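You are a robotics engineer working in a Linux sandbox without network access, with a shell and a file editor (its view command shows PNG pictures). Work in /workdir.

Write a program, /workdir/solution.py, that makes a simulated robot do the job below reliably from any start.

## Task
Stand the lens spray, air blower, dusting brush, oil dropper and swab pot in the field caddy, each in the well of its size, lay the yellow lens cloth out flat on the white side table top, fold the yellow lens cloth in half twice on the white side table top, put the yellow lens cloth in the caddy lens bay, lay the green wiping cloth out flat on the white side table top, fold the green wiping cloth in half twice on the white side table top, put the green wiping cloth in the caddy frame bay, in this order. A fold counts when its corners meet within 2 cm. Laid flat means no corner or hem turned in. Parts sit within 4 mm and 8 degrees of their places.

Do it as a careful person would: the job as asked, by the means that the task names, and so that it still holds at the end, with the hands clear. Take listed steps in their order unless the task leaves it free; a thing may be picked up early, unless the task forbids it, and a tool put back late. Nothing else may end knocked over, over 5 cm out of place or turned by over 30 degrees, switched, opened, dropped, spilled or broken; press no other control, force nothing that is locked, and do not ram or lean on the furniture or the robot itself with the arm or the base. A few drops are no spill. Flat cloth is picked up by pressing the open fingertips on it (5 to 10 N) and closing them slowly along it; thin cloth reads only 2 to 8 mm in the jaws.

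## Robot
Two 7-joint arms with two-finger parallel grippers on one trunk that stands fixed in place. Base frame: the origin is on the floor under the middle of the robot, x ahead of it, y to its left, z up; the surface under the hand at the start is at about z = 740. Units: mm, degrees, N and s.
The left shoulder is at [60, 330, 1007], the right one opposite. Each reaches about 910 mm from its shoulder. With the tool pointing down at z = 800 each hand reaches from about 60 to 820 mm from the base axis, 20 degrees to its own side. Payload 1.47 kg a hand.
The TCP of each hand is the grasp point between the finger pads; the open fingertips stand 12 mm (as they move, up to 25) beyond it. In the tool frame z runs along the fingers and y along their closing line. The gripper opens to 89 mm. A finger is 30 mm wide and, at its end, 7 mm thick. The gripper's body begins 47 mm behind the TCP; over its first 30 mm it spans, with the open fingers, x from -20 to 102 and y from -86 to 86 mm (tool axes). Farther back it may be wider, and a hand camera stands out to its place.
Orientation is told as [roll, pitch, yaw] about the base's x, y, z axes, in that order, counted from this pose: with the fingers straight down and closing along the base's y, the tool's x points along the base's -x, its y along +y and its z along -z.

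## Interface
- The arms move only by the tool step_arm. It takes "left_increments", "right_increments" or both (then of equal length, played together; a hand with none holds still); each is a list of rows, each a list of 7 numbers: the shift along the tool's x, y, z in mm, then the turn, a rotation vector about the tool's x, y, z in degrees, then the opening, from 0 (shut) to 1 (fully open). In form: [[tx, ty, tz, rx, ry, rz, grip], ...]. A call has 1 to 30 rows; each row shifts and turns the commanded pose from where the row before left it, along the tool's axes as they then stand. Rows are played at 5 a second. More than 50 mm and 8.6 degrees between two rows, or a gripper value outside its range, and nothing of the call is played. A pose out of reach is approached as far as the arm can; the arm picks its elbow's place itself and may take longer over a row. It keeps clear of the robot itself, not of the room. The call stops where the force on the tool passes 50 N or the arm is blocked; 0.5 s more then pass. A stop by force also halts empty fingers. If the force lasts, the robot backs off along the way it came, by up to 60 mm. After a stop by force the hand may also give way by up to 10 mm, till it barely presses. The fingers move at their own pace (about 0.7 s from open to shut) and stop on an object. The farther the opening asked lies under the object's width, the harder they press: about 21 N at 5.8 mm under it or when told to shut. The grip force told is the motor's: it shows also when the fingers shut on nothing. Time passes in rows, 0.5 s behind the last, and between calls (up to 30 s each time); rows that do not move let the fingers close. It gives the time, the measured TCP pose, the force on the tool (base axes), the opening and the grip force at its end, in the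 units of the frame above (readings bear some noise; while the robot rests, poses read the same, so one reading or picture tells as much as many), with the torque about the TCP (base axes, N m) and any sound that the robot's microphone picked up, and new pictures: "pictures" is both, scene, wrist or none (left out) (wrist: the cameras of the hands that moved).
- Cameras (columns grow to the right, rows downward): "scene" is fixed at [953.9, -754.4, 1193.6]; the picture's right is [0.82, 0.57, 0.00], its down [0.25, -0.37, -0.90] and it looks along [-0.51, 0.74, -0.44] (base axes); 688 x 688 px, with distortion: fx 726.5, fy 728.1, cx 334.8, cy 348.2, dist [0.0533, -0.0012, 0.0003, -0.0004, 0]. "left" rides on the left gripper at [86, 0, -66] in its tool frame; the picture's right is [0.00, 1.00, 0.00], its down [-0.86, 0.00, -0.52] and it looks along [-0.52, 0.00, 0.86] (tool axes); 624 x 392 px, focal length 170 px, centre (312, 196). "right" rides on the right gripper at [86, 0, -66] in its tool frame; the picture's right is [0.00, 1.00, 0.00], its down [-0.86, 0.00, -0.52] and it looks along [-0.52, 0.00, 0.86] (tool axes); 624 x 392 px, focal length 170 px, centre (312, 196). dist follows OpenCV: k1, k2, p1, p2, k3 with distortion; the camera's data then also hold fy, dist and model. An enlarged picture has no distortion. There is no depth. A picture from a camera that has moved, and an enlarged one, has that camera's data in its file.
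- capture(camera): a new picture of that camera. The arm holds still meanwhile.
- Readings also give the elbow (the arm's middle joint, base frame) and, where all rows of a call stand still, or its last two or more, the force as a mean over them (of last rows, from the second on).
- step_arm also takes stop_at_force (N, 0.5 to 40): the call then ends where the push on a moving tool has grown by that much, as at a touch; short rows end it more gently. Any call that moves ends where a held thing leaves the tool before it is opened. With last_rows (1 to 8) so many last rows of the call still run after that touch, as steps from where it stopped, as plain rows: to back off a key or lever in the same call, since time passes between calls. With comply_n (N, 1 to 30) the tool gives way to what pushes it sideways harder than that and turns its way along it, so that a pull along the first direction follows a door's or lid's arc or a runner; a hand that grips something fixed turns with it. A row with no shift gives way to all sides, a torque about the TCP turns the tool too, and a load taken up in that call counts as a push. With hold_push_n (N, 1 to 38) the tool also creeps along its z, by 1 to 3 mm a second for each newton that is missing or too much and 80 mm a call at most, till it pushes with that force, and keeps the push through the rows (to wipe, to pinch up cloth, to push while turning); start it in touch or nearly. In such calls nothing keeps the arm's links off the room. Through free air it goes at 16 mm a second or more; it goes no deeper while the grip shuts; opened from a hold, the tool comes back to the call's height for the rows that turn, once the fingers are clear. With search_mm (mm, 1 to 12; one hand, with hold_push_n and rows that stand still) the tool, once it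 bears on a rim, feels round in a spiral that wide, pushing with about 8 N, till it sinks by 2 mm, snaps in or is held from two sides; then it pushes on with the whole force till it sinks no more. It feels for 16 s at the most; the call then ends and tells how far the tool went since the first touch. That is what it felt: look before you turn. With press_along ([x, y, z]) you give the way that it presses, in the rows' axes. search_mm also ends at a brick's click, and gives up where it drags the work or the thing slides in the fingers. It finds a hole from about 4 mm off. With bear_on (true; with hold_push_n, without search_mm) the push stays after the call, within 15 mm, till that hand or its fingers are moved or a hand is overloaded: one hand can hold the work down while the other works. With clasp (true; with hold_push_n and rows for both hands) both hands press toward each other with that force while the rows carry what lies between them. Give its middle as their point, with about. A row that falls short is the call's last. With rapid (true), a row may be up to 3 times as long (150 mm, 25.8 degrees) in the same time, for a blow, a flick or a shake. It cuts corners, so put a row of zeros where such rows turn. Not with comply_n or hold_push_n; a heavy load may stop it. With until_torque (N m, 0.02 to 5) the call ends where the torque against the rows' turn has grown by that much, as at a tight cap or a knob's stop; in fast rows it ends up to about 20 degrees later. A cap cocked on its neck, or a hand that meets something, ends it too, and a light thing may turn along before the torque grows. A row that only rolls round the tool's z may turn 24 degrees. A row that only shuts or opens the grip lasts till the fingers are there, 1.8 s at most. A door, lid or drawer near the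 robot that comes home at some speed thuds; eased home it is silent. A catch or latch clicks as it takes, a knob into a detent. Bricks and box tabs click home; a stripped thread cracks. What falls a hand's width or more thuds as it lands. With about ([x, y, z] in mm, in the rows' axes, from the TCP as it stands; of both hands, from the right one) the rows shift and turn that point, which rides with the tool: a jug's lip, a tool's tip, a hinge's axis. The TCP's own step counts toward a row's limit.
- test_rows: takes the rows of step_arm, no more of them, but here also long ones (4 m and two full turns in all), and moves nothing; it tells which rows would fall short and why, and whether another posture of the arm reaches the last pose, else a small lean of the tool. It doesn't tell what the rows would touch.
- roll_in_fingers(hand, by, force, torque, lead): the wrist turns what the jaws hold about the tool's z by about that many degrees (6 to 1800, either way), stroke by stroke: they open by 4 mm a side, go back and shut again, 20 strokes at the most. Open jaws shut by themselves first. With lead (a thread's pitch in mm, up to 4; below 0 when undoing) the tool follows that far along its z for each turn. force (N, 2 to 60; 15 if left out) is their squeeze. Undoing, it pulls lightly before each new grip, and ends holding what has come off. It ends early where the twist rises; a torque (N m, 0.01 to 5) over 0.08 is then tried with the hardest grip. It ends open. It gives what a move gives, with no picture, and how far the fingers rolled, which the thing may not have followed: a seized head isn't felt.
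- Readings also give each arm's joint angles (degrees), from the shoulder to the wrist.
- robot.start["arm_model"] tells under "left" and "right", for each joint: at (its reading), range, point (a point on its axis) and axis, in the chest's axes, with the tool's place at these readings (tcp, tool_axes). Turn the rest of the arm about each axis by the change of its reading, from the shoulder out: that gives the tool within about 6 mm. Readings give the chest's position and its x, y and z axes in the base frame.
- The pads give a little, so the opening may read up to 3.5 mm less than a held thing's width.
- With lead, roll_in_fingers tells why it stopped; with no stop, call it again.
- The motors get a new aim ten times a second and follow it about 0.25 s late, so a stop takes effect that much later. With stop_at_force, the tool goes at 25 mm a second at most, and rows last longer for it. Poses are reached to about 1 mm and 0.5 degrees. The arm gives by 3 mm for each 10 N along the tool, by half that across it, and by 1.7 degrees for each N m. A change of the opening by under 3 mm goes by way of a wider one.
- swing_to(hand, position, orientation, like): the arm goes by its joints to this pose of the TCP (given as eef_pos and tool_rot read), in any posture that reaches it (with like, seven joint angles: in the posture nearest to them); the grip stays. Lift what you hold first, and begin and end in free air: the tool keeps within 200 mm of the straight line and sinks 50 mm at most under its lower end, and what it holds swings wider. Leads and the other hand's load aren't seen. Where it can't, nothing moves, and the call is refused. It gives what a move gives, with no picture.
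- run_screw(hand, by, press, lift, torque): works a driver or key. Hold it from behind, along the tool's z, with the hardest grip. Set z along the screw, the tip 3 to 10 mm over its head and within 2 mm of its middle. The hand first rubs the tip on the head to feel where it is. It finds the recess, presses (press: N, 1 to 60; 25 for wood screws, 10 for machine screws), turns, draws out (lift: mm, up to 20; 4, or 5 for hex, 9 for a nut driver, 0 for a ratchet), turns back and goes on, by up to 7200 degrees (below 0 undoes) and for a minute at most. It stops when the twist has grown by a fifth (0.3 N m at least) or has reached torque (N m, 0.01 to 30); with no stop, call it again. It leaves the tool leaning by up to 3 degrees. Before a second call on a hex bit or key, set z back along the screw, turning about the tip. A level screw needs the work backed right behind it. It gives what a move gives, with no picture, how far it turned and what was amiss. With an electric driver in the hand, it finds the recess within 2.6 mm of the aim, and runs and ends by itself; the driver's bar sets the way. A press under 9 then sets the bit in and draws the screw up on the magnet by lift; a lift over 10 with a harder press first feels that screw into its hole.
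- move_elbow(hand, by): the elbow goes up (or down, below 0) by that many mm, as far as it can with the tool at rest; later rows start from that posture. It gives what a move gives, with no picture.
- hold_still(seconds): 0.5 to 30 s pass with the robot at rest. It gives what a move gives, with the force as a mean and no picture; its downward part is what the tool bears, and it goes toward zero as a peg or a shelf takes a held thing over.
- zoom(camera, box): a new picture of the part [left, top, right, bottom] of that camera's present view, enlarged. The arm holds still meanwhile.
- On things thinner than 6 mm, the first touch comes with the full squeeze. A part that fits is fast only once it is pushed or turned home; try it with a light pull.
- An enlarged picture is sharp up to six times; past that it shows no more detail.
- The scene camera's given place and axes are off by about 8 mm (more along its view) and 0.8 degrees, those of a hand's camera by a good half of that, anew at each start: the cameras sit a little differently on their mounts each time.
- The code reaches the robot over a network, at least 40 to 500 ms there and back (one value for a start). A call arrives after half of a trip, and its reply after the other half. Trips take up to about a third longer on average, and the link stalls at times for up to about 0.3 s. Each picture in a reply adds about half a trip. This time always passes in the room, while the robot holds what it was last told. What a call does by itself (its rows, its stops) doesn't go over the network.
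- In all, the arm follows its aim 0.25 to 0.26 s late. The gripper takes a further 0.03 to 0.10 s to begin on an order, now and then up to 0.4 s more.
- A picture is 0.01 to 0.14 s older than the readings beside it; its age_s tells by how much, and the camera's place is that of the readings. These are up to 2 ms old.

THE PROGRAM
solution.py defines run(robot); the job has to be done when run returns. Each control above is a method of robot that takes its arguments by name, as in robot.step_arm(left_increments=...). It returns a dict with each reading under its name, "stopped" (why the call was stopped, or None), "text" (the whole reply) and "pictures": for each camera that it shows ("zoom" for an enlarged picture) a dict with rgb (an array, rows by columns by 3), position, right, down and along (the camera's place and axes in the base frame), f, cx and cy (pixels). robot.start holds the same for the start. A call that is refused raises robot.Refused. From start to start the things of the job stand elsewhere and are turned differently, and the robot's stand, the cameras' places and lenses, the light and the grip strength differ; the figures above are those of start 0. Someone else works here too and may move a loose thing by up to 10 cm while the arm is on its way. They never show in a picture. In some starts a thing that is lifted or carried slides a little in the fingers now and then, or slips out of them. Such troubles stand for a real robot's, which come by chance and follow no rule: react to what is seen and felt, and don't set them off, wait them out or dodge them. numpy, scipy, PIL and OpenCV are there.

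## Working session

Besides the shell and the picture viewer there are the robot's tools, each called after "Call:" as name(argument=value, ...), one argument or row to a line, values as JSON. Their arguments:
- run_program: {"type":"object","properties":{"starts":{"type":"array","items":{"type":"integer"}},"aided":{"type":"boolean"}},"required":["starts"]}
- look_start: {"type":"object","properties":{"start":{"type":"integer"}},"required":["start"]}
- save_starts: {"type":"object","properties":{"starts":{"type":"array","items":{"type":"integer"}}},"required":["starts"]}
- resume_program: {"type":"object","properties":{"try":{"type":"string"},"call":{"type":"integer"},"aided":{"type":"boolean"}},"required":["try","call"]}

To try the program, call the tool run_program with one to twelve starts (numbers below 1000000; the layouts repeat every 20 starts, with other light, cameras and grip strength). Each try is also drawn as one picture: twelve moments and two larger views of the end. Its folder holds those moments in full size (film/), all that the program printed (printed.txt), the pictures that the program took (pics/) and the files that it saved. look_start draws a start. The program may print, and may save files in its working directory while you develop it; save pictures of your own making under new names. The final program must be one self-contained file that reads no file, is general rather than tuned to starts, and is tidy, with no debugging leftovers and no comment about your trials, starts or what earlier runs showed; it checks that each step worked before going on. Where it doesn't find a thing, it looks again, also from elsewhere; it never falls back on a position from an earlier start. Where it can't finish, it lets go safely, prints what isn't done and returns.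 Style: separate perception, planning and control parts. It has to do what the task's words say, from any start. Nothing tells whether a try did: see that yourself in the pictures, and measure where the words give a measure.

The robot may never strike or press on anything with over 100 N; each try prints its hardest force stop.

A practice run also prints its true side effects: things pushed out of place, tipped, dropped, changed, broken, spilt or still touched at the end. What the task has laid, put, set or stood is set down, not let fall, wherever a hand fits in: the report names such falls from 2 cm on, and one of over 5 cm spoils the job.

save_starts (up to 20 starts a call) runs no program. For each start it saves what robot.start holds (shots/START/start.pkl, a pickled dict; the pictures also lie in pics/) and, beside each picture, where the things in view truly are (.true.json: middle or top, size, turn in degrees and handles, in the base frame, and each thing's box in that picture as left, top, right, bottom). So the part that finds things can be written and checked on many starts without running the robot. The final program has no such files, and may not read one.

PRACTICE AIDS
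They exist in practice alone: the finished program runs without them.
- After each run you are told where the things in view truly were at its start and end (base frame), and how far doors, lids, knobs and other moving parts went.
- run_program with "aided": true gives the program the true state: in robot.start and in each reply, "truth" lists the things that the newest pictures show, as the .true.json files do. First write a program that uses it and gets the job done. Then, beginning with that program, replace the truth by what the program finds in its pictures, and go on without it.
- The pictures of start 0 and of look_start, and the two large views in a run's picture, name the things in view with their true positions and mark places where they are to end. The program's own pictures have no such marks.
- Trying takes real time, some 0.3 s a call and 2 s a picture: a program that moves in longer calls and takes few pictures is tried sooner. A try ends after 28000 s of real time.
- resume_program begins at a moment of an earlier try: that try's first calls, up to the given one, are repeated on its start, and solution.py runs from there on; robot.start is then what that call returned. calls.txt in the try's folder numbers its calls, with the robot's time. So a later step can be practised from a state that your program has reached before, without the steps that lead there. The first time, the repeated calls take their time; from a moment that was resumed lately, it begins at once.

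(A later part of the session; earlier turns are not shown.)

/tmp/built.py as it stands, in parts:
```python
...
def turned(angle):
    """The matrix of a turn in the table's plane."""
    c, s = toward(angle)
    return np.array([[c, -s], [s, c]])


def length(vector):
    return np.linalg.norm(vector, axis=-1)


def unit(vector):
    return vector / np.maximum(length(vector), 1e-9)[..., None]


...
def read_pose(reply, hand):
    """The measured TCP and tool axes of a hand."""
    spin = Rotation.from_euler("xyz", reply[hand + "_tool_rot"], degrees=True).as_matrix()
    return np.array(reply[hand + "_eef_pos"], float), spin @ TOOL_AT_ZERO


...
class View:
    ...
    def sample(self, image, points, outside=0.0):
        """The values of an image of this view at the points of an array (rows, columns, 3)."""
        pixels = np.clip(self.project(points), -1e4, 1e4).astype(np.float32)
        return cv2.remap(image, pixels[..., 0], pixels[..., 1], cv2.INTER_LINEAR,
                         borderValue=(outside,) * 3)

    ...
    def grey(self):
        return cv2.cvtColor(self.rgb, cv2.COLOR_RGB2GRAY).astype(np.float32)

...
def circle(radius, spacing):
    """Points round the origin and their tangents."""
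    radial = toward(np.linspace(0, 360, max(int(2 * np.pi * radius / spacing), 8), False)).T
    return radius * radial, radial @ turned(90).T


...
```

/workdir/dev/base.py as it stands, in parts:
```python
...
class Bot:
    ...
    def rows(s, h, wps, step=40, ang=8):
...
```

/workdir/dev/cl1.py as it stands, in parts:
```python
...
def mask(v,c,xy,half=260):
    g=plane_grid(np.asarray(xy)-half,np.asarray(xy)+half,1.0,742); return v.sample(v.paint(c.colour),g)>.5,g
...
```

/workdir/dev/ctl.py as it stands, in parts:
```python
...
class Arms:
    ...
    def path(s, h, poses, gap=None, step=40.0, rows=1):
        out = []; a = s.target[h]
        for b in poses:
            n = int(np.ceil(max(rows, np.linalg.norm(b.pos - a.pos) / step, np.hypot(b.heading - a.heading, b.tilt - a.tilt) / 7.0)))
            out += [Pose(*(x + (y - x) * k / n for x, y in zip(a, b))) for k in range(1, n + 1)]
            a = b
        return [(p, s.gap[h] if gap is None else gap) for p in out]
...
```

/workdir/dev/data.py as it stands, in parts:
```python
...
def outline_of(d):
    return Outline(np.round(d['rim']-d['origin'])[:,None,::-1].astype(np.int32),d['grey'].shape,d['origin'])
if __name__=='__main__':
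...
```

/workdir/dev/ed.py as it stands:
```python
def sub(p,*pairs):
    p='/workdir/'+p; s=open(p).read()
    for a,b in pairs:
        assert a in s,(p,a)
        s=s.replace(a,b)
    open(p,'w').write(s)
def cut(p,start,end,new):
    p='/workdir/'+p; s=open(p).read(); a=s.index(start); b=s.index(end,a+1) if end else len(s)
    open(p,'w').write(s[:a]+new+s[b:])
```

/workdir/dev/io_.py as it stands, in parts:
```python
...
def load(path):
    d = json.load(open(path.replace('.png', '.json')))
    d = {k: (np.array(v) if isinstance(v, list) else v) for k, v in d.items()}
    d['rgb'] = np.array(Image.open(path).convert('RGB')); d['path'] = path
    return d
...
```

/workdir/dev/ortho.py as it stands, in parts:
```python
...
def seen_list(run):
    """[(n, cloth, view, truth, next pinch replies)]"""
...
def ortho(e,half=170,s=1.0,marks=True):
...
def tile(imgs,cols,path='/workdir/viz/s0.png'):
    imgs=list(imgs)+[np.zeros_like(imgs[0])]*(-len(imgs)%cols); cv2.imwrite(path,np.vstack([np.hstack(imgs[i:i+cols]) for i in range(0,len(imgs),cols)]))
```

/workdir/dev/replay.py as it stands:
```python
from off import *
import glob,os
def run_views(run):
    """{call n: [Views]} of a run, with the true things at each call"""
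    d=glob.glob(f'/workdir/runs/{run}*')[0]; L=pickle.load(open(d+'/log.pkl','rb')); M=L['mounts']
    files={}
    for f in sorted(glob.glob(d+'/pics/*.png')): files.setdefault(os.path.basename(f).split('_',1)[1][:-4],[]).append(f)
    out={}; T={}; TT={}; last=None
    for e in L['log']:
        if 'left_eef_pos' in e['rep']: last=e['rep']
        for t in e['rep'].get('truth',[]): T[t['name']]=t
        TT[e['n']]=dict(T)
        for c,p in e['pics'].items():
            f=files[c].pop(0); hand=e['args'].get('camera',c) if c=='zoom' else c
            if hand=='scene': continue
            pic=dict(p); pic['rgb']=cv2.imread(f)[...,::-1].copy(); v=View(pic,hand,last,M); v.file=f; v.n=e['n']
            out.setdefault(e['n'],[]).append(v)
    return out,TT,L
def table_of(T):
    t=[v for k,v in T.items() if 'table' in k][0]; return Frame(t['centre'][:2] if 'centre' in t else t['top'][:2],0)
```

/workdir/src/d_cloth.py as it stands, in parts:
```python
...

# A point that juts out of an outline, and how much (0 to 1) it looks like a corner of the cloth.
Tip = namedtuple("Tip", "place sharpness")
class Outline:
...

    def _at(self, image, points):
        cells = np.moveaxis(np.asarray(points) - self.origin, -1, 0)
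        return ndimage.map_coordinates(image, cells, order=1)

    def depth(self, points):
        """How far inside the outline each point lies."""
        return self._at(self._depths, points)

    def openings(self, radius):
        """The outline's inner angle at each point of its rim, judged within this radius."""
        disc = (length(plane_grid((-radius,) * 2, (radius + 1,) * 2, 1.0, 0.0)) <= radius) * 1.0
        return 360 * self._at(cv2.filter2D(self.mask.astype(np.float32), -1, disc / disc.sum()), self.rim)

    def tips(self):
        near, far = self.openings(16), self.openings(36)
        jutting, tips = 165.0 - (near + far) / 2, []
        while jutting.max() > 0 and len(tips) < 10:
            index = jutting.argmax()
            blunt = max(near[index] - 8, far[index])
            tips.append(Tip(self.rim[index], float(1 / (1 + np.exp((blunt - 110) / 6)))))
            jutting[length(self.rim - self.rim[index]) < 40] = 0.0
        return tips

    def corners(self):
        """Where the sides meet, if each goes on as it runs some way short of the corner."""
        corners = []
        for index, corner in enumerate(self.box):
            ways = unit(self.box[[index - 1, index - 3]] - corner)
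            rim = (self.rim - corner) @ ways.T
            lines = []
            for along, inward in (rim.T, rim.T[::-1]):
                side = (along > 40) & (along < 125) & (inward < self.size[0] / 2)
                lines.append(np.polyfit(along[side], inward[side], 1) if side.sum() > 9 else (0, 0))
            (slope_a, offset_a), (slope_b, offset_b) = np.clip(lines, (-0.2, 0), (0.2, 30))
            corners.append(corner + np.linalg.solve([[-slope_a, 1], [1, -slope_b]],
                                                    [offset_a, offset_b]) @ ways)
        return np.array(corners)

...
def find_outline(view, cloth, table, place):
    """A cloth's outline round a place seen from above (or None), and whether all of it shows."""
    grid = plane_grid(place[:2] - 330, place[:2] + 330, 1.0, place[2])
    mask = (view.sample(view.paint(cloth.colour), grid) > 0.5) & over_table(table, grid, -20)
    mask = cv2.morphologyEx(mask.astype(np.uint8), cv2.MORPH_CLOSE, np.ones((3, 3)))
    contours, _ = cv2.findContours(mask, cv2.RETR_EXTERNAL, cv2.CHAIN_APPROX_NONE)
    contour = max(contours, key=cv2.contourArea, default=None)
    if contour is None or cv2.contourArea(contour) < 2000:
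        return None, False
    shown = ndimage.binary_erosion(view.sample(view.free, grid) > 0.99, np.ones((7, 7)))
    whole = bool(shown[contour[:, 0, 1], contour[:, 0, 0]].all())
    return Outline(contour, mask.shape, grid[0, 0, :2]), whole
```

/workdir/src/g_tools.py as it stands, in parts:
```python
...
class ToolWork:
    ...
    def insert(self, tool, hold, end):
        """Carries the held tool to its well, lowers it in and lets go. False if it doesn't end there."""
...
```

View /workdir/viz/s0.png

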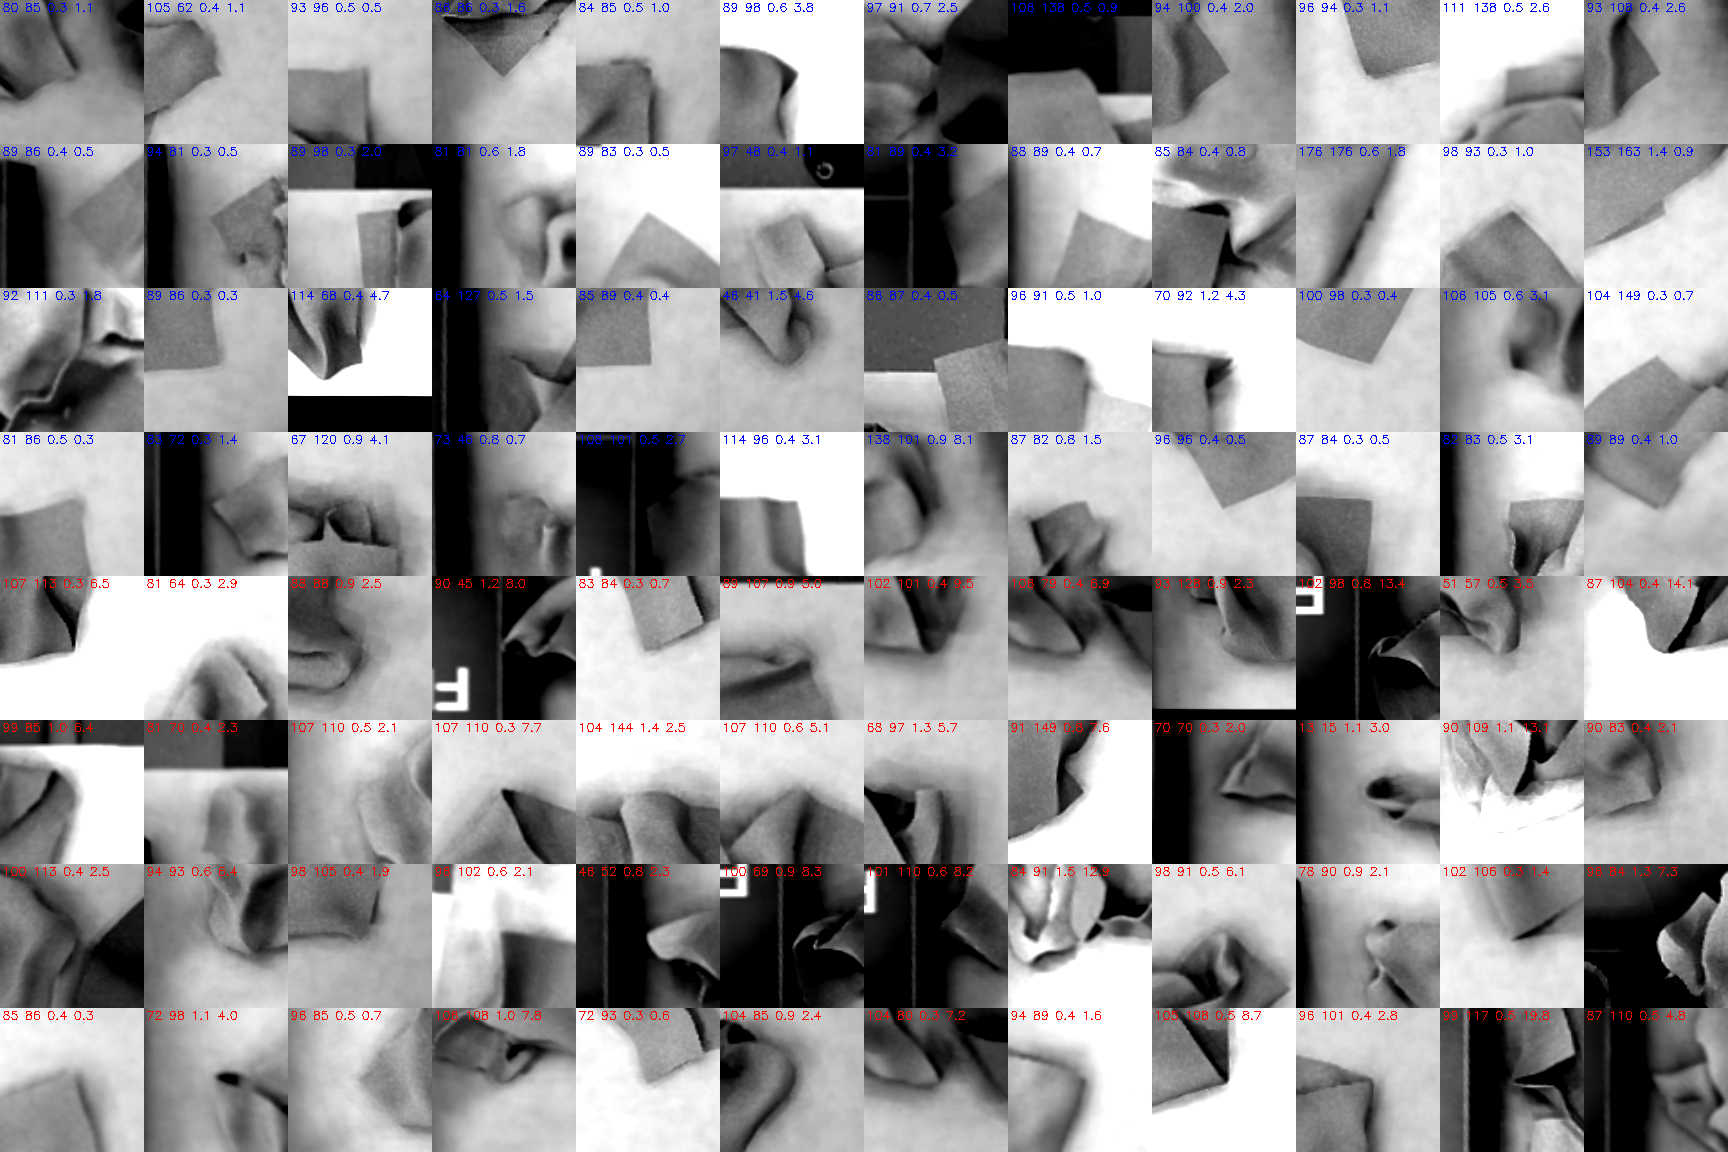

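```bash
cd /workdir/dev; cat > /tmp/a4.py <<'E'
import pickle,numpy as np
from scipy.optimize import minimize
D=pickle.load(open('/tmp/D1.pkl','rb')); X,Y,I=pickle.load(open('/tmp/F.pkl','rb')); F=pickle.load(open('/tmp/F2.pkl','rb'))
op=np.array([D[i[0]]['open'] for i in I]); keep=((Y<9)|(Y>15))&(op>.275); y=(Y<9)[keep]
f={'a22':np.minimum(abs(F[:,0]-87),45),'a45':np.minimum(abs(F[:,3]-87),45),'r22':F[:,1],'m22':F[:,2],'g18s':np.log(X[:,6]),'g18':np.log(X[:,9]),'g30':np.log(X[:,10]),'g45':np.log(X[:,11]),'o16':np.minimum(abs(X[:,2]-100),45),'o24':np.minimum(abs(X[:,3]-97),45),'o36':np.minimum(abs(X[:,4]-94),45),'sharp':X[:,12]}
for names in (['sharp'],['a22'],['a22','g18'],['a22','g18s'],['a22','a45','g18'],['o16','g18'],['o24','g18'],['o16','o36','g18'],['a22','o24','g18'],['a22','a45','g18','g30','r22','m22','o24']):
    A=np.c_[np.ones(len(Y)),np.array([f[n] for n in names]).T][keep]
    r=minimize(lambda w:np.mean(np.logaddexp(0,A@w)-y*(A@w)),np.zeros(A.shape[1])); p=1/(1+np.exp(-A@r.x))
    print(names,np.round(r.x,3),'loss %.3f'%r.fun,[('%.2f %.2f'%(y[p>t].mean(),(p[y]>t).mean())) for t in (.5,.75,.85)])
E
python3 /tmp/a4.py; cd ..; sed -n 1,128p src/e_plan.py; grep -n "def gripper_boxes" -A16 src/a_common.py
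```

```text
['sharp'] [-2.402  5.188] loss 0.368 ['0.84 0.83', '0.86 0.69', '0.86 0.52']
['a22'] [ 2.161 -0.106] loss 0.425 ['0.78 0.81', '0.79 0.51', '0.81 0.25']
['a22', 'g18'] [ 2.627 -0.102 -0.748] loss 0.397 ['0.80 0.79', '0.87 0.60', '0.92 0.40']
['a22', 'g18s'] [ 2.973 -0.103 -0.776] loss 0.395 ['0.79 0.79', '0.87 0.61', '0.92 0.40']
['a22', 'a45', 'g18'] [ 2.952 -0.06  -0.054 -0.729] loss 0.373 ['0.81 0.81', '0.89 0.63', '0.92 0.46']
['o16', 'g18'] [ 3.05  -0.126 -0.846] loss 0.339 ['0.83 0.85', '0.87 0.66', '0.90 0.49']
['o24', 'g18'] [ 3.027 -0.128 -0.797] loss 0.330 ['0.83 0.83', '0.89 0.70', '0.90 0.53']
['o16', 'o36', 'g18'] [ 3.194 -0.067 -0.068 -0.782] loss 0.322 ['0.84 0.84', '0.88 0.71', '0.91 0.54']
['a22', 'o24', 'g18'] [ 2.985  0.013 -0.14  -0.808] loss 0.329 ['0.83 0.84', '0.89 0.70', '0.90 0.53']
['a22', 'a45', 'g18', 'g30', 'r22', 'm22', 'o24'] [ 3.144  0.038 -0.045 -0.814  0.016  0.292 -0.03  -0.131] loss 0.316 ['0.85 0.85', '0.88 0.71', '0.90 0.54']
# ======================================================================================
# Planning: reach, clearance and the tools' ways
# ======================================================================================

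HOLD_TILTS, HOVER_Z = (30.0, 20.0), 935.0

# An obstacle that stands on the table: a rectangle, grown by a radius, up to a height.
Block = namedtuple("Block", "frame half radius top")

# How a hand holds a tool: its pose, the width between the jaws, and their gap when they are open.
Hold = namedtuple("Hold", "hand pose width gap")


class Scene:
    """What is believed of the table, the caddy, the tools and the cloths that lie about."""

    def __init__(self):
        self.table = self.caddy = None
        self.loose, self.seated, self.heaps = {}, set(), {}

    def seat(self, tool):
        """The tool's stance in its well."""
        return standing(self.caddy.to_base(tool.well), TABLE_Z + CADDY_FLOOR)

    def stance(self, tool):
        return self.seat(tool) if tool in self.seated else self.loose.get(tool)

    def blocks(self, *without):
        """All that a hand has to keep clear of. Beyond the table's sides are a bench and a wall."""
        def block(frame, middle, half, radius, top):
            return Block(Frame(frame.to_base(middle), frame.angle), np.array(half), radius, top)

        beside = TABLE_SIZE[1] / 2 + 500
        blocks = [block(self.table, (0, -beside), (900, 500), 0, TABLE_Z + 50),
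                  block(self.table, (0, -beside - 50), (900, 500), 0, TABLE_Z + 90),
                  block(self.table, (0, beside - 12), (900, 500), 0, TABLE_Z + 2000)]
        half, top = CADDY_SIZE / 2 - 1.5, TABLE_Z + CADDY_WALL
        blocks += [block(self.caddy, (0, y), (half[0], 0), 1.5, top) for y in (-half[1], half[1])]
        blocks += [block(self.caddy, (x, 0), (0, half[1]), 1.5, top)
                   for x in (half[0], -half[0], *(c.bay[0] + BAY_SIZE[0] / 2 + 1.5 for c in CLOTHS))]
        for tool in TOOLS:
            blocks.append(block(self.caddy, tool.well, (0, 0), tool.well_radius + 3,
                                TABLE_Z + CADDY_RIM))
            stance = self.stance(tool)
            if tool not in without and stance is not None:
                for height in np.linspace(tool_height(tool), 5, 10):
                    middle, radius = stance.foot + height * stance.axis, tool_radius(tool, height)
                    blocks.append(Block(Frame(middle[:2], 0), np.zeros(2), radius,
                                        middle[2] + radius * length(stance.axis[:2])))
        return blocks


def free_spots(scene, *without):
    """Spots on the table, and how far each one is from the caddy and whatever else is about."""
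    spots = table_grid(scene.table, TABLE_Z)[12:-12:6, 12:-12:6].reshape(-1, 3)
    blocks = [Block(scene.caddy, CADDY_SIZE / 2, 0, 0), *scene.blocks(*without), *scene.heaps.values()]
    return spots, np.min([level_gap(block, spots) for block in blocks], axis=0)


def reach_margin(hand, pose):
    """How much farther (mm) the arm could stretch in this pose; below 0 it falls short."""
    fingers = tool_axes(*pose[1:])[:, 2]
    wrist = pose.pos - 247.0 * fingers - SHOULDER[hand]
    along = wrist @ fingers
    stretch = np.hypot(along, length(wrist - along * fingers) - 76.0)
    twist = 155.0 - abs(pose.heading - bearing(wrist))
    least = 195.0 if hand == "left" else 160.0
    return float(min(640.0 - stretch, stretch - least, 4 * twist, length(wrist[:2]) - 170.0))


def arm_line(hand, pose):
    """The elbow, the wrist, the top of the hand and the TCP, with the elbow at its usual lean."""
    fingers, lean = tool_axes(*pose[1:])[:, 2], toward(35.0 if hand == "left" else 0.0)
    wrist = top = pose.pos - 247.0 * fingers
    for _ in range(3):
        way, span = unit(wrist - SHOULDER[hand]), min(length(wrist - SHOULDER[hand]), 645.0)
        along, right = (span ** 2 + 298.0 ** 2 - 351.0 ** 2) / (2 * span), unit(np.cross(way, UP))
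        elbow = (SHOULDER[hand] + along * way
                 + np.sqrt(298.0 ** 2 - along ** 2) * (lean @ [np.cross(right, way), right]))
        wrist = top + 76.0 * unit(np.cross(fingers, np.cross(elbow - top, fingers)))
    return np.array([elbow, wrist, top, pose.pos])


def arms_apart(poses):
    """Whether the two arms keep clear of each other with their hands in these poses."""
    def gap(first, second):
        first, second = (np.linspace(line[:-1], line[1:], 12).reshape(-1, 3) for line in (first, second))
        return length(first[:, None] - second).min()

    left, right = (arm_line(hand, poses[hand]) for hand in HANDS)
    return (length(left[3] - right[3]) > 150 and gap(left[:2], right) > 160
            and min(gap(left[1:3], right[2:]), gap(right[1:3], left[2:])) > 110)


def easy_heading(hand, xy, heading, period=360.0):
    """The lap of this heading that twists the wrist least."""
    ahead = bearing(np.asarray(xy)[:2] - SHOULDER[hand][:2])
    return ahead + (heading - ahead + period / 2) % period - period / 2


class ArmModel:
    """An arm's joints. Its lean is the angle by which the elbow is swung from straight up to the right."""

    def __init__(self, start, hand):
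        self.joints, self.chest = start["arm_model"][hand], np.array(start["chest position"], float)

    def links(self, angles):
        """A point on each joint's axis, the axes, the TCP and the tool's axes."""
        joints, points, axes = self.joints, np.zeros((7, 3)), np.zeros((7, 3))
        turn, shift = np.eye(3), self.chest
        for i, change in enumerate(np.radians(np.subtract(angles, joints["at"]))):
            points[i], axes[i] = turn @ joints["point"][i] + shift, turn @ joints["axis"][i]
            step = cv2.Rodrigues(change * axes[i])[0]
            turn, shift = step @ turn, step @ (shift - points[i]) + points[i]
        return points, axes, turn @ joints["tcp"] + shift, turn @ np.transpose(joints["tool_axes"])

    def lean(self, angles):
        points = self.links(angles)[0]
        right, elbow = unit(np.cross(points[4] - points[0], UP)), points[3] - points[0]
        return bearing([elbow @ np.cross(right, unit(points[4] - points[0])), elbow @ right])

    def step_to(self, angles, pos, axes):
        """The least change of the joints toward a pose, and the change that leaves the hand at rest."""
        points, spins, tcp, tool = self.links(angles)
        slopes = np.hstack([np.cross(spins, tcp - points) / 1000, spins]).T
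        miss = np.r_[(pos - tcp) / 1000, Rotation.from_matrix(axes @ tool.T).as_rotvec()]
        step = slopes.T @ np.linalg.solve(slopes @ slopes.T + 1e-5 * np.eye(6), miss)
        return np.degrees(step), np.linalg.svd(slopes)[2][-1]
134:def gripper_boxes(gap):
135-    """The gripper as boxes (low corner, high corner) in tool axes; the first four are fingers."""
136-    half, tip = gap / 2, fingertip(gap)
137-    boxes = []
138-    for x, y0, y1, z0, z1 in ((15, half, half + 7, tip - 10, tip),
139-                              (16, half, half + 14, tip - 42, tip - 10),
140-                              (16, half - 3, half + 34, tip - 72, tip - 40),
141-                              (8, 0, half + 42, -100, tip - 60)):
142-        boxes += [((-x, y0, z0), (x, y1, z1)), ((-x, -y1, z0), (x, -y0, z1))]
143-    boxes += [((-22, -54, -80), (22, 54, -47)), ((-38, -54, -150), (38, 54, -80)),
144-              ((-60, -22, -122), (-30, 22, -78)), ((70, -16, -100), (108, 16, -62)),
145-              ((-45, -45, -260), (45, 45, -150))]
146-    return np.array(boxes, float)
147-
148-
149-class Frame:
150-    """A place and turn in the table's plane."""
```

```bash
cd /workdir; python3 - <<'E'
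import sys; sys.path.insert(0,'/workdir/dev')
from ed import *
cut('src/d_cloth.py','# A point that juts','    def _at(','''# A point that juts out of an outline, the way in from it, and how likely it is a bare corner of the cloth.
Tip = namedtuple("Tip", "place inward likely")


class Outline:
    """The shape that a cloth shows from above, with its brightness, on a 1 mm grid from `origin` on."""

    def __init__(self, contour, grey, origin):
        self.mask = cv2.drawContours(np.zeros(grey.shape, np.uint8), [contour], 0, 1, -1)
        self.grey, self.origin, self.rim = grey, origin, contour[:, 0, ::-1] + origin
        self.points = np.argwhere(self.mask) + origin
        self.middle, self.area = self.points.mean(axis=0), len(self.points)
        self._depths = cv2.distanceTransform(self.mask, cv2.DIST_L2, 5)
        box = cv2.minAreaRect(self.rim.astype(np.float32))
        self.box, self.size = cv2.boxPoints(box).astype(float), np.sort(box[1])

''')
cut('src/d_cloth.py','    def tips(self)','    def corners(self)','''    def creases(self, points):
        """How fast the cloth's brightness changes at these points, in per cent a millimetre."""
        inner = (self._depths > 3.5).astype(np.float32)
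        light, weight = (cv2.GaussianBlur(image, (0, 0), 2.5) for image in (np.log(self.grey + 4) * inner, inner))
        return 100 * self._at(np.hypot(*np.gradient(light / np.maximum(weight, 1e-3))), points)

    def tips(self):
        """A bare corner is square and evenly lit; where a fold juts out, a crease runs into the tip."""
        near, far = self.openings(16), self.openings(36)
        inner = self.points[self.depth(self.points) > 5]
        jutting, creases, tips = 165.0 - (near + far) / 2, self.creases(inner), []
        while jutting.max() > 0 and len(tips) < 10:
            index = jutting.argmax()
            place = self.rim[index]
            close = creases[length(inner - place) < 18]
            doubt = (0.067 * (abs(near[index] - 100) + abs(far[index] - 94))
                     + 0.8 * np.log(np.percentile(close, 90) + 0.1 if len(close) > 5 else 4.0))
            inward = unit(self.points[length(self.points - place) < 30].mean(axis=0) - place)
            tips.append(Tip(place, inward, float(1 / (1 + np.exp(doubt - 3.2)))))
            jutting[length(self.rim - place) < 40] = 0.0
        return tips

''')
sub('src/d_cloth.py',("Outline(contour, mask.shape, grid[0, 0, :2])","Outline(contour, view.sample(view.grey, grid), grid[0, 0, :2])"))
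sub('dev/data.py',("d['grey'].shape,d['origin'])","d['grey'].astype(np.float32),d['origin'])"))
E
cat > /tmp/a5.py <<'E'
import sys; sys.path.insert(0,'/workdir/dev')
from data import *
from scipy.optimize import minimize
D=pickle.load(open('/tmp/D1.pkl','rb')); R=[]
for k,d in enumerate(D):
    o=outline_of(d)
    if not d['whole'] or d['open']<.275 or (length(d['C'][:,None]-d['C']).max()<60) : continue
    if d['open']<.52 and np.sort(length(d['C'][:,None]-d['C']),1)[:,1].max()<30: continue
    if k and D[k-1]['run']==d['run'] and length(D[k-1]['C']-d['C']).max()<25: continue
    C=d['cam'][:2]+(d['C'][:,:2]-d['cam'][:2])*((d['cam'][2]-742)/(d['cam'][2]-d['C'][:,2:]))
    for a,b in itertools.combinations(o.tips(),2):
        span=length(a.place-b.place)
        if span<115: continue
        u=unit(b.place-a.place); offs=[np.degrees(np.arccos(np.clip(v,-1,1))) for v in (a.inward@u,-b.inward@u)]
        across=(o.points[::7]-a.place)@turned(90)@u; beyond=min((across>8).mean(),(across<-8).mean())
        da,db=length(C-a.place),length(C-b.place)
        good=any(da[i]<12 and db[j]<12 and (i-j)%2 for i in range(4) for j in range(4))
        diag=any(da[i]<12 and db[j]<12 and abs(i-j)==2 for i in range(4) for j in range(4))
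        R.append((k,d['open'],a.likely,b.likely,span,min(offs),max(offs),beyond,good,diag))
R=np.array(R,float); pickle.dump(R,open('/tmp/R.pkl','wb'))
for name,sel in (('adj',(R[:,8]==1)&(R[:,1]<.7)),('diag',(R[:,9]==1)&(R[:,1]<.7)&(R[:,4]<275))):
    print(name,sel.sum()); print(np.percentile(R[sel,2:8],[5,10,25,50,75,90,95],axis=0))
for lo,hi in ((.275,.42),(.42,.55),(.55,.7),(.7,.85),(.85,1)):
    ks=set(R[(R[:,1]>lo)&(R[:,1]<=hi),0]); print(lo,hi,len(ks),'has adj',np.mean([R[R[:,0]==k,8].max() for k in ks]),'wide',np.mean([(R[R[:,0]==k,8]*(R[R[:,0]==k,4]>205)).max() for k in ks]))
E
python3 /tmp/a5.py
```

```text
adj 90
[[  0.33   0.   123.72  13.52  33.18   0.  ]
 [  0.42   0.03 131.8   21.29  35.93   0.  ]
 [  0.69   0.15 161.94  28.05  45.58   0.  ]
 [  0.84   0.72 194.96  41.72  55.93   0.  ]
 [  0.92   0.9  226.67  52.13  69.54   0.04]
 [  0.96   0.93 241.27  59.2   87.53   0.12]
 [  0.96   0.94 246.74  64.57  90.31   0.19]]
diag 19
[[  0.4    0.04 172.52   5.33  38.68   0.  ]
 [  0.58   0.09 198.58   9.27  41.29   0.  ]
 [  0.87   0.46 241.63  15.56  43.13   0.07]
 [  0.92   0.83 250.41  23.23  48.55   0.11]
 [  0.96   0.93 259.57  33.6   62.13   0.17]
 [  0.97   0.94 267.45  45.51  72.84   0.23]
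 [  0.97   0.94 269.72  46.77  74.25   0.32]]
0.275 0.42 39 has adj 0.6923076923076923 wide 0.20512820512820512
0.42 0.55 41 has adj 0.5121951219512195 wide 0.3902439024390244
0.55 0.7 26 has adj 0.5 wide 0.38461538461538464
0.7 0.85 25 has adj 0.88 wide 0.88
0.85 1 63 has adj 0.873015873015873 wide 0.873015873015873
```

```bash
cd /workdir; cat > /tmp/a6.py <<'E'
import sys; sys.path.insert(0,'/workdir/dev')
from data import *
from scipy.optimize import minimize
R=pickle.load(open('/tmp/R.pkl','rb')); y=R[:,8]
A=np.c_[np.ones(len(R)),np.log(R[:,2]+.02)+np.log(R[:,3]+.02),np.clip(R[:,4]-250,0,40),R[:,7],np.clip(30-R[:,5],0,30)]
r=minimize(lambda w:np.mean(np.logaddexp(0,A@w)-y*(A@w)),np.zeros(A.shape[1])); print(r.x,r.fun); p=1/(1+np.exp(-A@r.x))
for lo,hi in ((.275,.42),(.42,.55),(.55,.7),(.7,.85),(.85,1)):
    ks=sorted(set(R[(R[:,1]>lo)&(R[:,1]<=hi),0])); best=[np.where(R[:,0]==k)[0][p[R[:,0]==k].argmax()] for k in ks]
    print(lo,hi,len(ks),'hit %.2f'%y[best].mean(),'p of hits',np.round(np.sort(p[best][y[best]==1]),1)[:14],'p of misses',np.round(np.sort(p[best][y[best]==0]),1)[::-1][:12])
D=pickle.load(open('/tmp/D1.pkl','rb')); rows=[]
for a,b in zip(D,D[1:]):
    if a['run']==b['run'] and a['colour']==b['colour'] and a['pinch'] and len(a['pinch'])==2 and .275<a['open']<.7 and length(a['C']-b['C']).max()>40:
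        o=outline_of(a); T=o.tips(); t=[min(T,key=lambda t:length(t.place-p[:2])) for p in a['pinch'].values()]
        C=a['C'][:,:2]; ds=[length(C-p[:2]) for p in a['pinch'].values()]; i,j=[d.argmin() for d in ds]; ok=[length(C[k]-tt.place)<14 for k,tt in zip((i,j),t)]
        kind='adj' if all(ok) and (i-j)%2 else 'diag' if all(ok) else 'one' if any(ok) else 'none'
        u=unit(t[1].place-t[0].place); across=(o.points[::7]-t[0].place)@turned(90)@u; beyond=min((across>8).mean(),(across<-8).mean())
        rows.append((kind,int(100*a['open']),int(100*b['open']),int(length(t[0].place-t[1].place)),int(100*beyond)))
for kind in ('adj','diag','one','none'): print(kind,' '.join('%d>%d(%d,%d)'%r[1:] for r in sorted(rows,key=lambda r:r[3]) if r[0]==kind))
E
python3 /tmp/a6.py
```

```text
[ 1.31  1.24 -0.5  -4.36 -0.06] 0.17765111028931427
0.275 0.42 39 hit 0.36 p of hits [0.  0.  0.2 0.2 0.3 0.5 0.5 0.7 0.7 0.7 0.7 0.8 0.8 0.8] p of misses [0.7 0.7 0.6 0.6 0.6 0.5 0.4 0.4 0.4 0.4 0.4 0.4]
0.42 0.55 41 hit 0.39 p of hits [0.2 0.3 0.6 0.7 0.7 0.7 0.7 0.7 0.7 0.7 0.7 0.7 0.7 0.8] p of misses [0.8 0.8 0.8 0.8 0.7 0.7 0.7 0.7 0.6 0.6 0.6 0.5]
0.55 0.7 26 hit 0.46 p of hits [0.5 0.6 0.7 0.7 0.7 0.7 0.7 0.7 0.7 0.8 0.8 0.8] p of misses [0.8 0.8 0.8 0.6 0.5 0.4 0.4 0.3 0.3 0.2 0.2 0.2]
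0.7 0.85 25 hit 0.84 p of hits [0.4 0.4 0.4 0.5 0.6 0.6 0.7 0.7 0.7 0.7 0.7 0.7 0.7 0.7] p of misses [0.7 0.6 0.3 0.1]
0.85 1 63 hit 0.76 p of hits [0.2 0.2 0.2 0.3 0.3 0.6 0.7 0.7 0.7 0.7 0.7 0.7 0.7 0.7] p of misses [0.8 0.7 0.7 0.7 0.7 0.7 0.7 0.6 0.6 0.5 0.4 0.4]
adj 39>40(166,4) 61>94(179,0) 49>68(192,0) 43>72(226,35) 47>95(240,2) 69>95(250,0)
diag 40>34(252,7) 37>48(258,7) 33>45(261,17) 39>43(289,24) 42>54(296,32)
one 44>62(146,0) 28>41(172,0) 34>37(173,0) 43>46(178,8) 47>53(187,0) 55>85(187,0) 68>87(189,0) 44>38(195,0) 39>46(195,0) 53>65(201,0) 45>92(202,2) 30>56(202,32) 55>74(203,0) 66>88(207,0) 59>91(209,0) 36>55(211,34) 35>49(213,20) 59>68(213,9) 50>68(221,0) 28>37(222,23) 48>92(224,4) 32>55(226,32) 53>57(228,15) 55>75(235,22) 45>46(241,22) 64>75(245,17) 51>70(246,4) 45>89(247,10) 59>75(250,12) 60>59(256,12) 62>65(266,4) 57>70(268,17)
none 33>93(139,7) 46>44(142,0) 38>33(142,2) 52>55(166,3) 28>42(166,38) 28>46(168,39) 64>79(180,0) 56>65(184,0) 66>91(188,5) 34>46(193,0) 32>56(198,30) 40>46(200,25) 36>38(205,0) 56>77(206,10) 51>70(209,0) 46>87(214,17) 46>50(214,0) 34>60(217,0) 42>76(223,33) 41>30(226,23) 46>32(227,0) 41>34(229,38) 53>77(234,7) 41>62(234,25) 39>83(238,32) 54>73(240,7) 63>70(241,13) 55>43(244,28) 55>59(245,34) 50>48(246,0) 46>44(248,15) 34>39(254,22) 37>36(274,0)
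```

```bash
cd /workdir; cat > /tmp/a7.py <<'E'
import sys; sys.path.insert(0,'/workdir/dev')
from data import *
D=pickle.load(open('/tmp/D1.pkl','rb')); R=pickle.load(open('/tmp/R.pkl','rb')); imgs=[]
def score(o,a,b):
    span=length(a.place-b.place); u=unit(b.place-a.place); off=min(np.degrees(np.arccos(np.clip(v,-1,1))) for v in (a.inward@u,-b.inward@u))
    across=(o.points[::7]-a.place)@turned(90)@u; beyond=min((across>8).mean(),(across<-8).mean())
    return 1.3+1.24*np.log((a.likely+.02)*(b.likely+.02))-.5*np.clip(span-250,0,40)-4.4*beyond-.06*max(30-off,0)-99*(span<115)
for k in sorted(set(R[R[:,1]<.7,0].astype(int))):
    d=D[k]; o=outline_of(d); T=o.tips(); a,b=max(itertools.combinations(T,2),key=lambda p:score(o,*p)); s=score(o,a,b)
    C=d['cam'][:2]+(d['C'][:,:2]-d['cam'][:2])*((d['cam'][2]-742)/(d['cam'][2]-d['C'][:,2:])); da,db=length(C-a.place),length(C-b.place)
    if s<-.3 or any(da[i]<12 and db[j]<12 and (i-j)%2 for i in range(4) for j in range(4)): continue
    c=(o.middle-o.origin).astype(int); g=cv2.cvtColor(d['grey'][c[0]-150:c[0]+150,c[1]-150:c[1]+150],cv2.COLOR_GRAY2BGR); px=lambda p:tuple(int(v) for v in (p-o.origin-c+150)[::-1])
    for i,q in enumerate(C): cv2.putText(g,str(i),px(q),0,.5,(0,0,255),1); cv2.circle(g,px(q),2,(0,0,255),-1)
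    cv2.line(g,px(a.place),px(b.place),(255,0,0)); cv2.putText(g,f"{d['run'][1:3]} {d['run'][-3:]} {d['open']} {s:.1f}",(3,12),0,.45,(0,120,0)); imgs.append(g)
tile(imgs[:24],6)
E
python3 /tmp/a7.py
```

```text
(no output)
```

View /workdir/viz/s0.png

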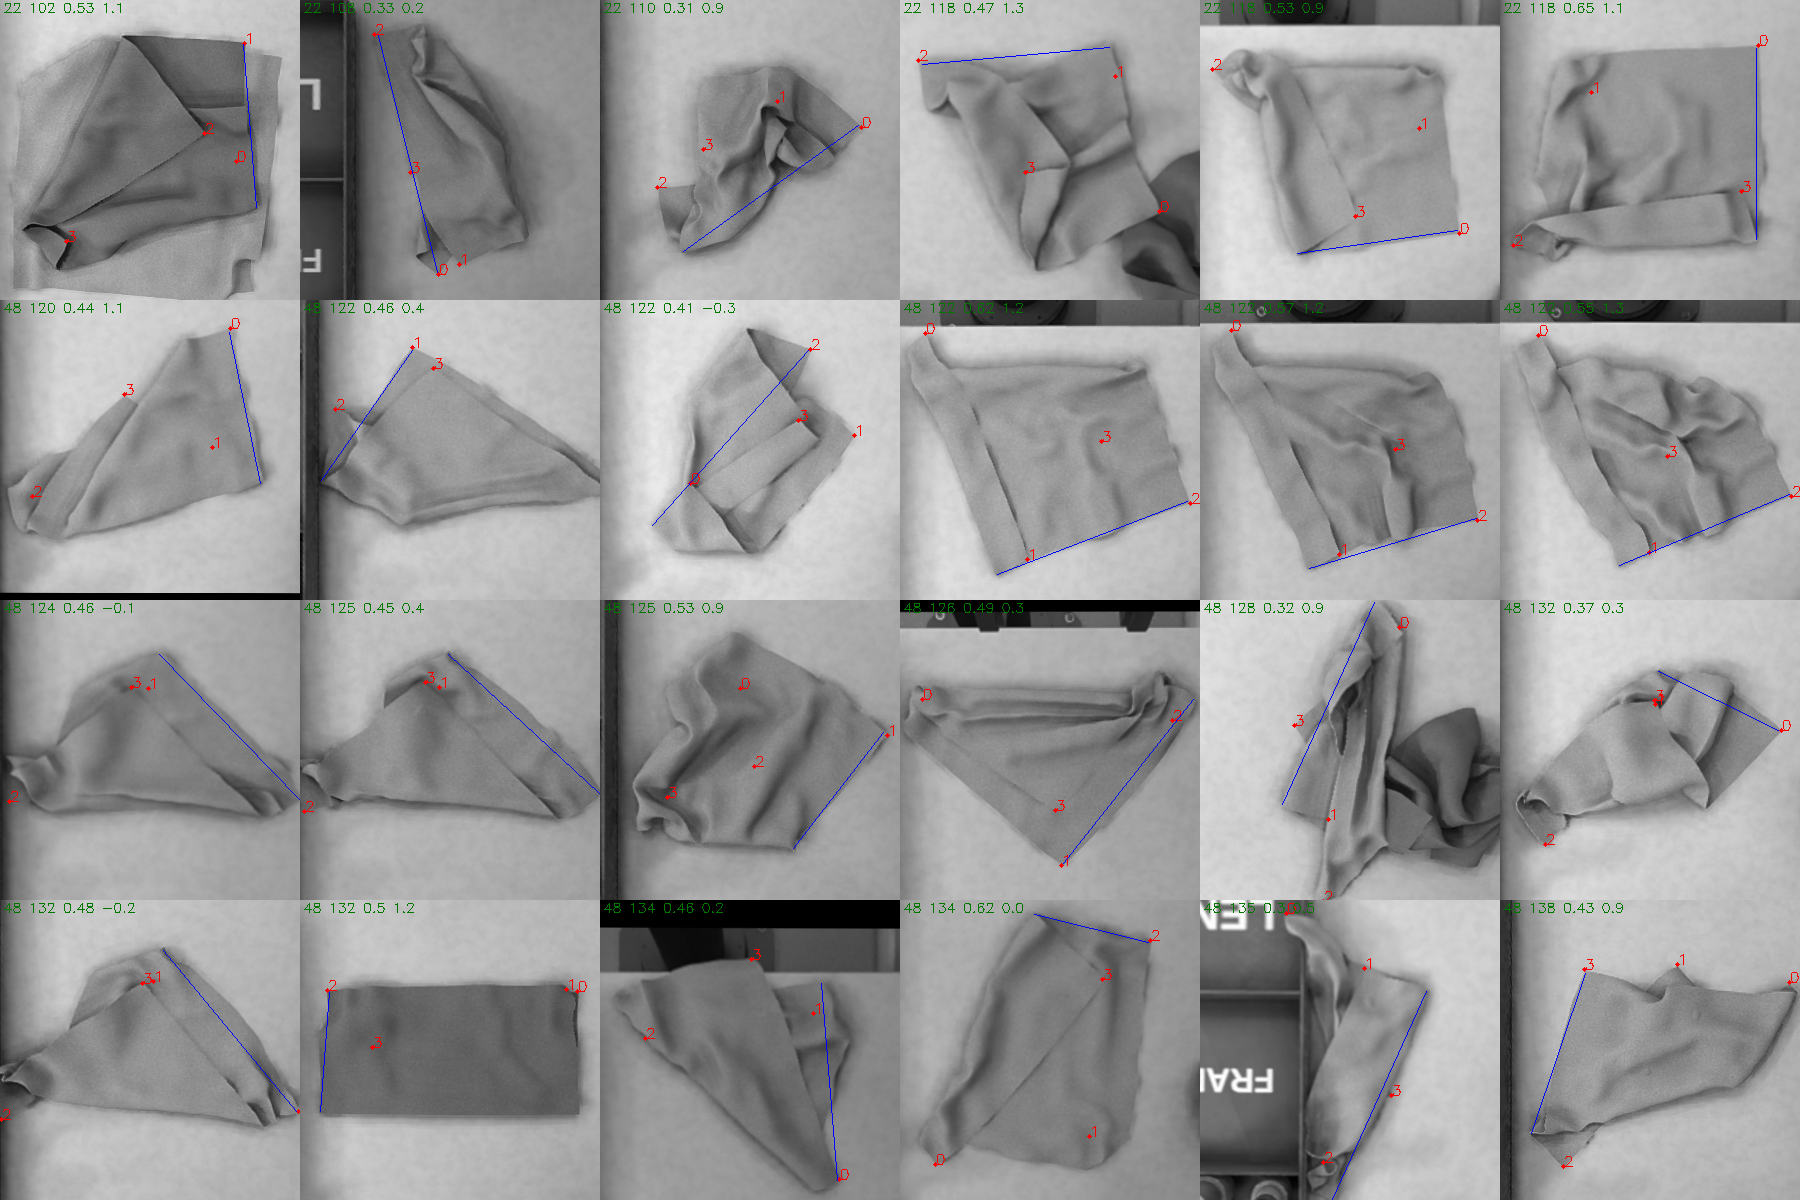

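```bash
cd /workdir/dev; cat > /tmp/v3.py <<'E'
import sys; sys.path.insert(0,'/workdir/dev')
from ortho import *
imgs=[]
for r in sys.argv[1:]:
  for d in sorted(glob.glob(f'/workdir/runs/{r}*')):
    for e in seen_list(os.path.basename(d)):
        if e['pinch'] and e['T']:
            g=[(h[0],e['pinch'][1][h+'_finger_gap'],read_pose(e['pinch'][1],h)[0][2],read_pose(e['pinch'][0],h)[0][2]) for h in HANDS if read_pose(e['pinch'][0],h)[0][2]<795]
            if any(x[1]<.9 for x in g): imgs.append(ortho(e,160,1.2)); print(e['run'],e['n'],' '.join('%s %.1f z%.1f from %.1f'%x for x in g))
tile(imgs[:20],5)
E
python3 /tmp/v3.py 048 050
```

```text
120 153 l 0.8 z765.8 from 766.1 r 2.6 z766.4 from 766.3
122 157 l 2.3 z766.3 from 766.4 r 0.1 z766.2 from 766.6
122 166 l 2.0 z766.4 from 766.5 r 0.7 z766.4 from 766.6
122 174 l 0.0 z766.6 from 766.4 r 2.0 z767.0 from 767.0
124 222 l 4.2 z766.2 from 766.1 r 0.0 z766.5 from 766.5
128 102 l 3.1 z766.8 from 766.5 r 0.0 z766.1 from 766.4
128 124 l 7.6 z767.0 from 766.8 r 0.0 z767.3 from 767.7
128 136 l 5.9 z766.9 from 766.5 r 0.2 z767.0 from 768.1
130 207 l 0.0 z772.0 from 772.0
132 111 l 0.0 z765.9 from 766.3
135 251 l 0.0 z766.4 from 766.6
124 19 l 0.2 z766.1 from 766.4 r 2.9 z766.7 from 767.1
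```

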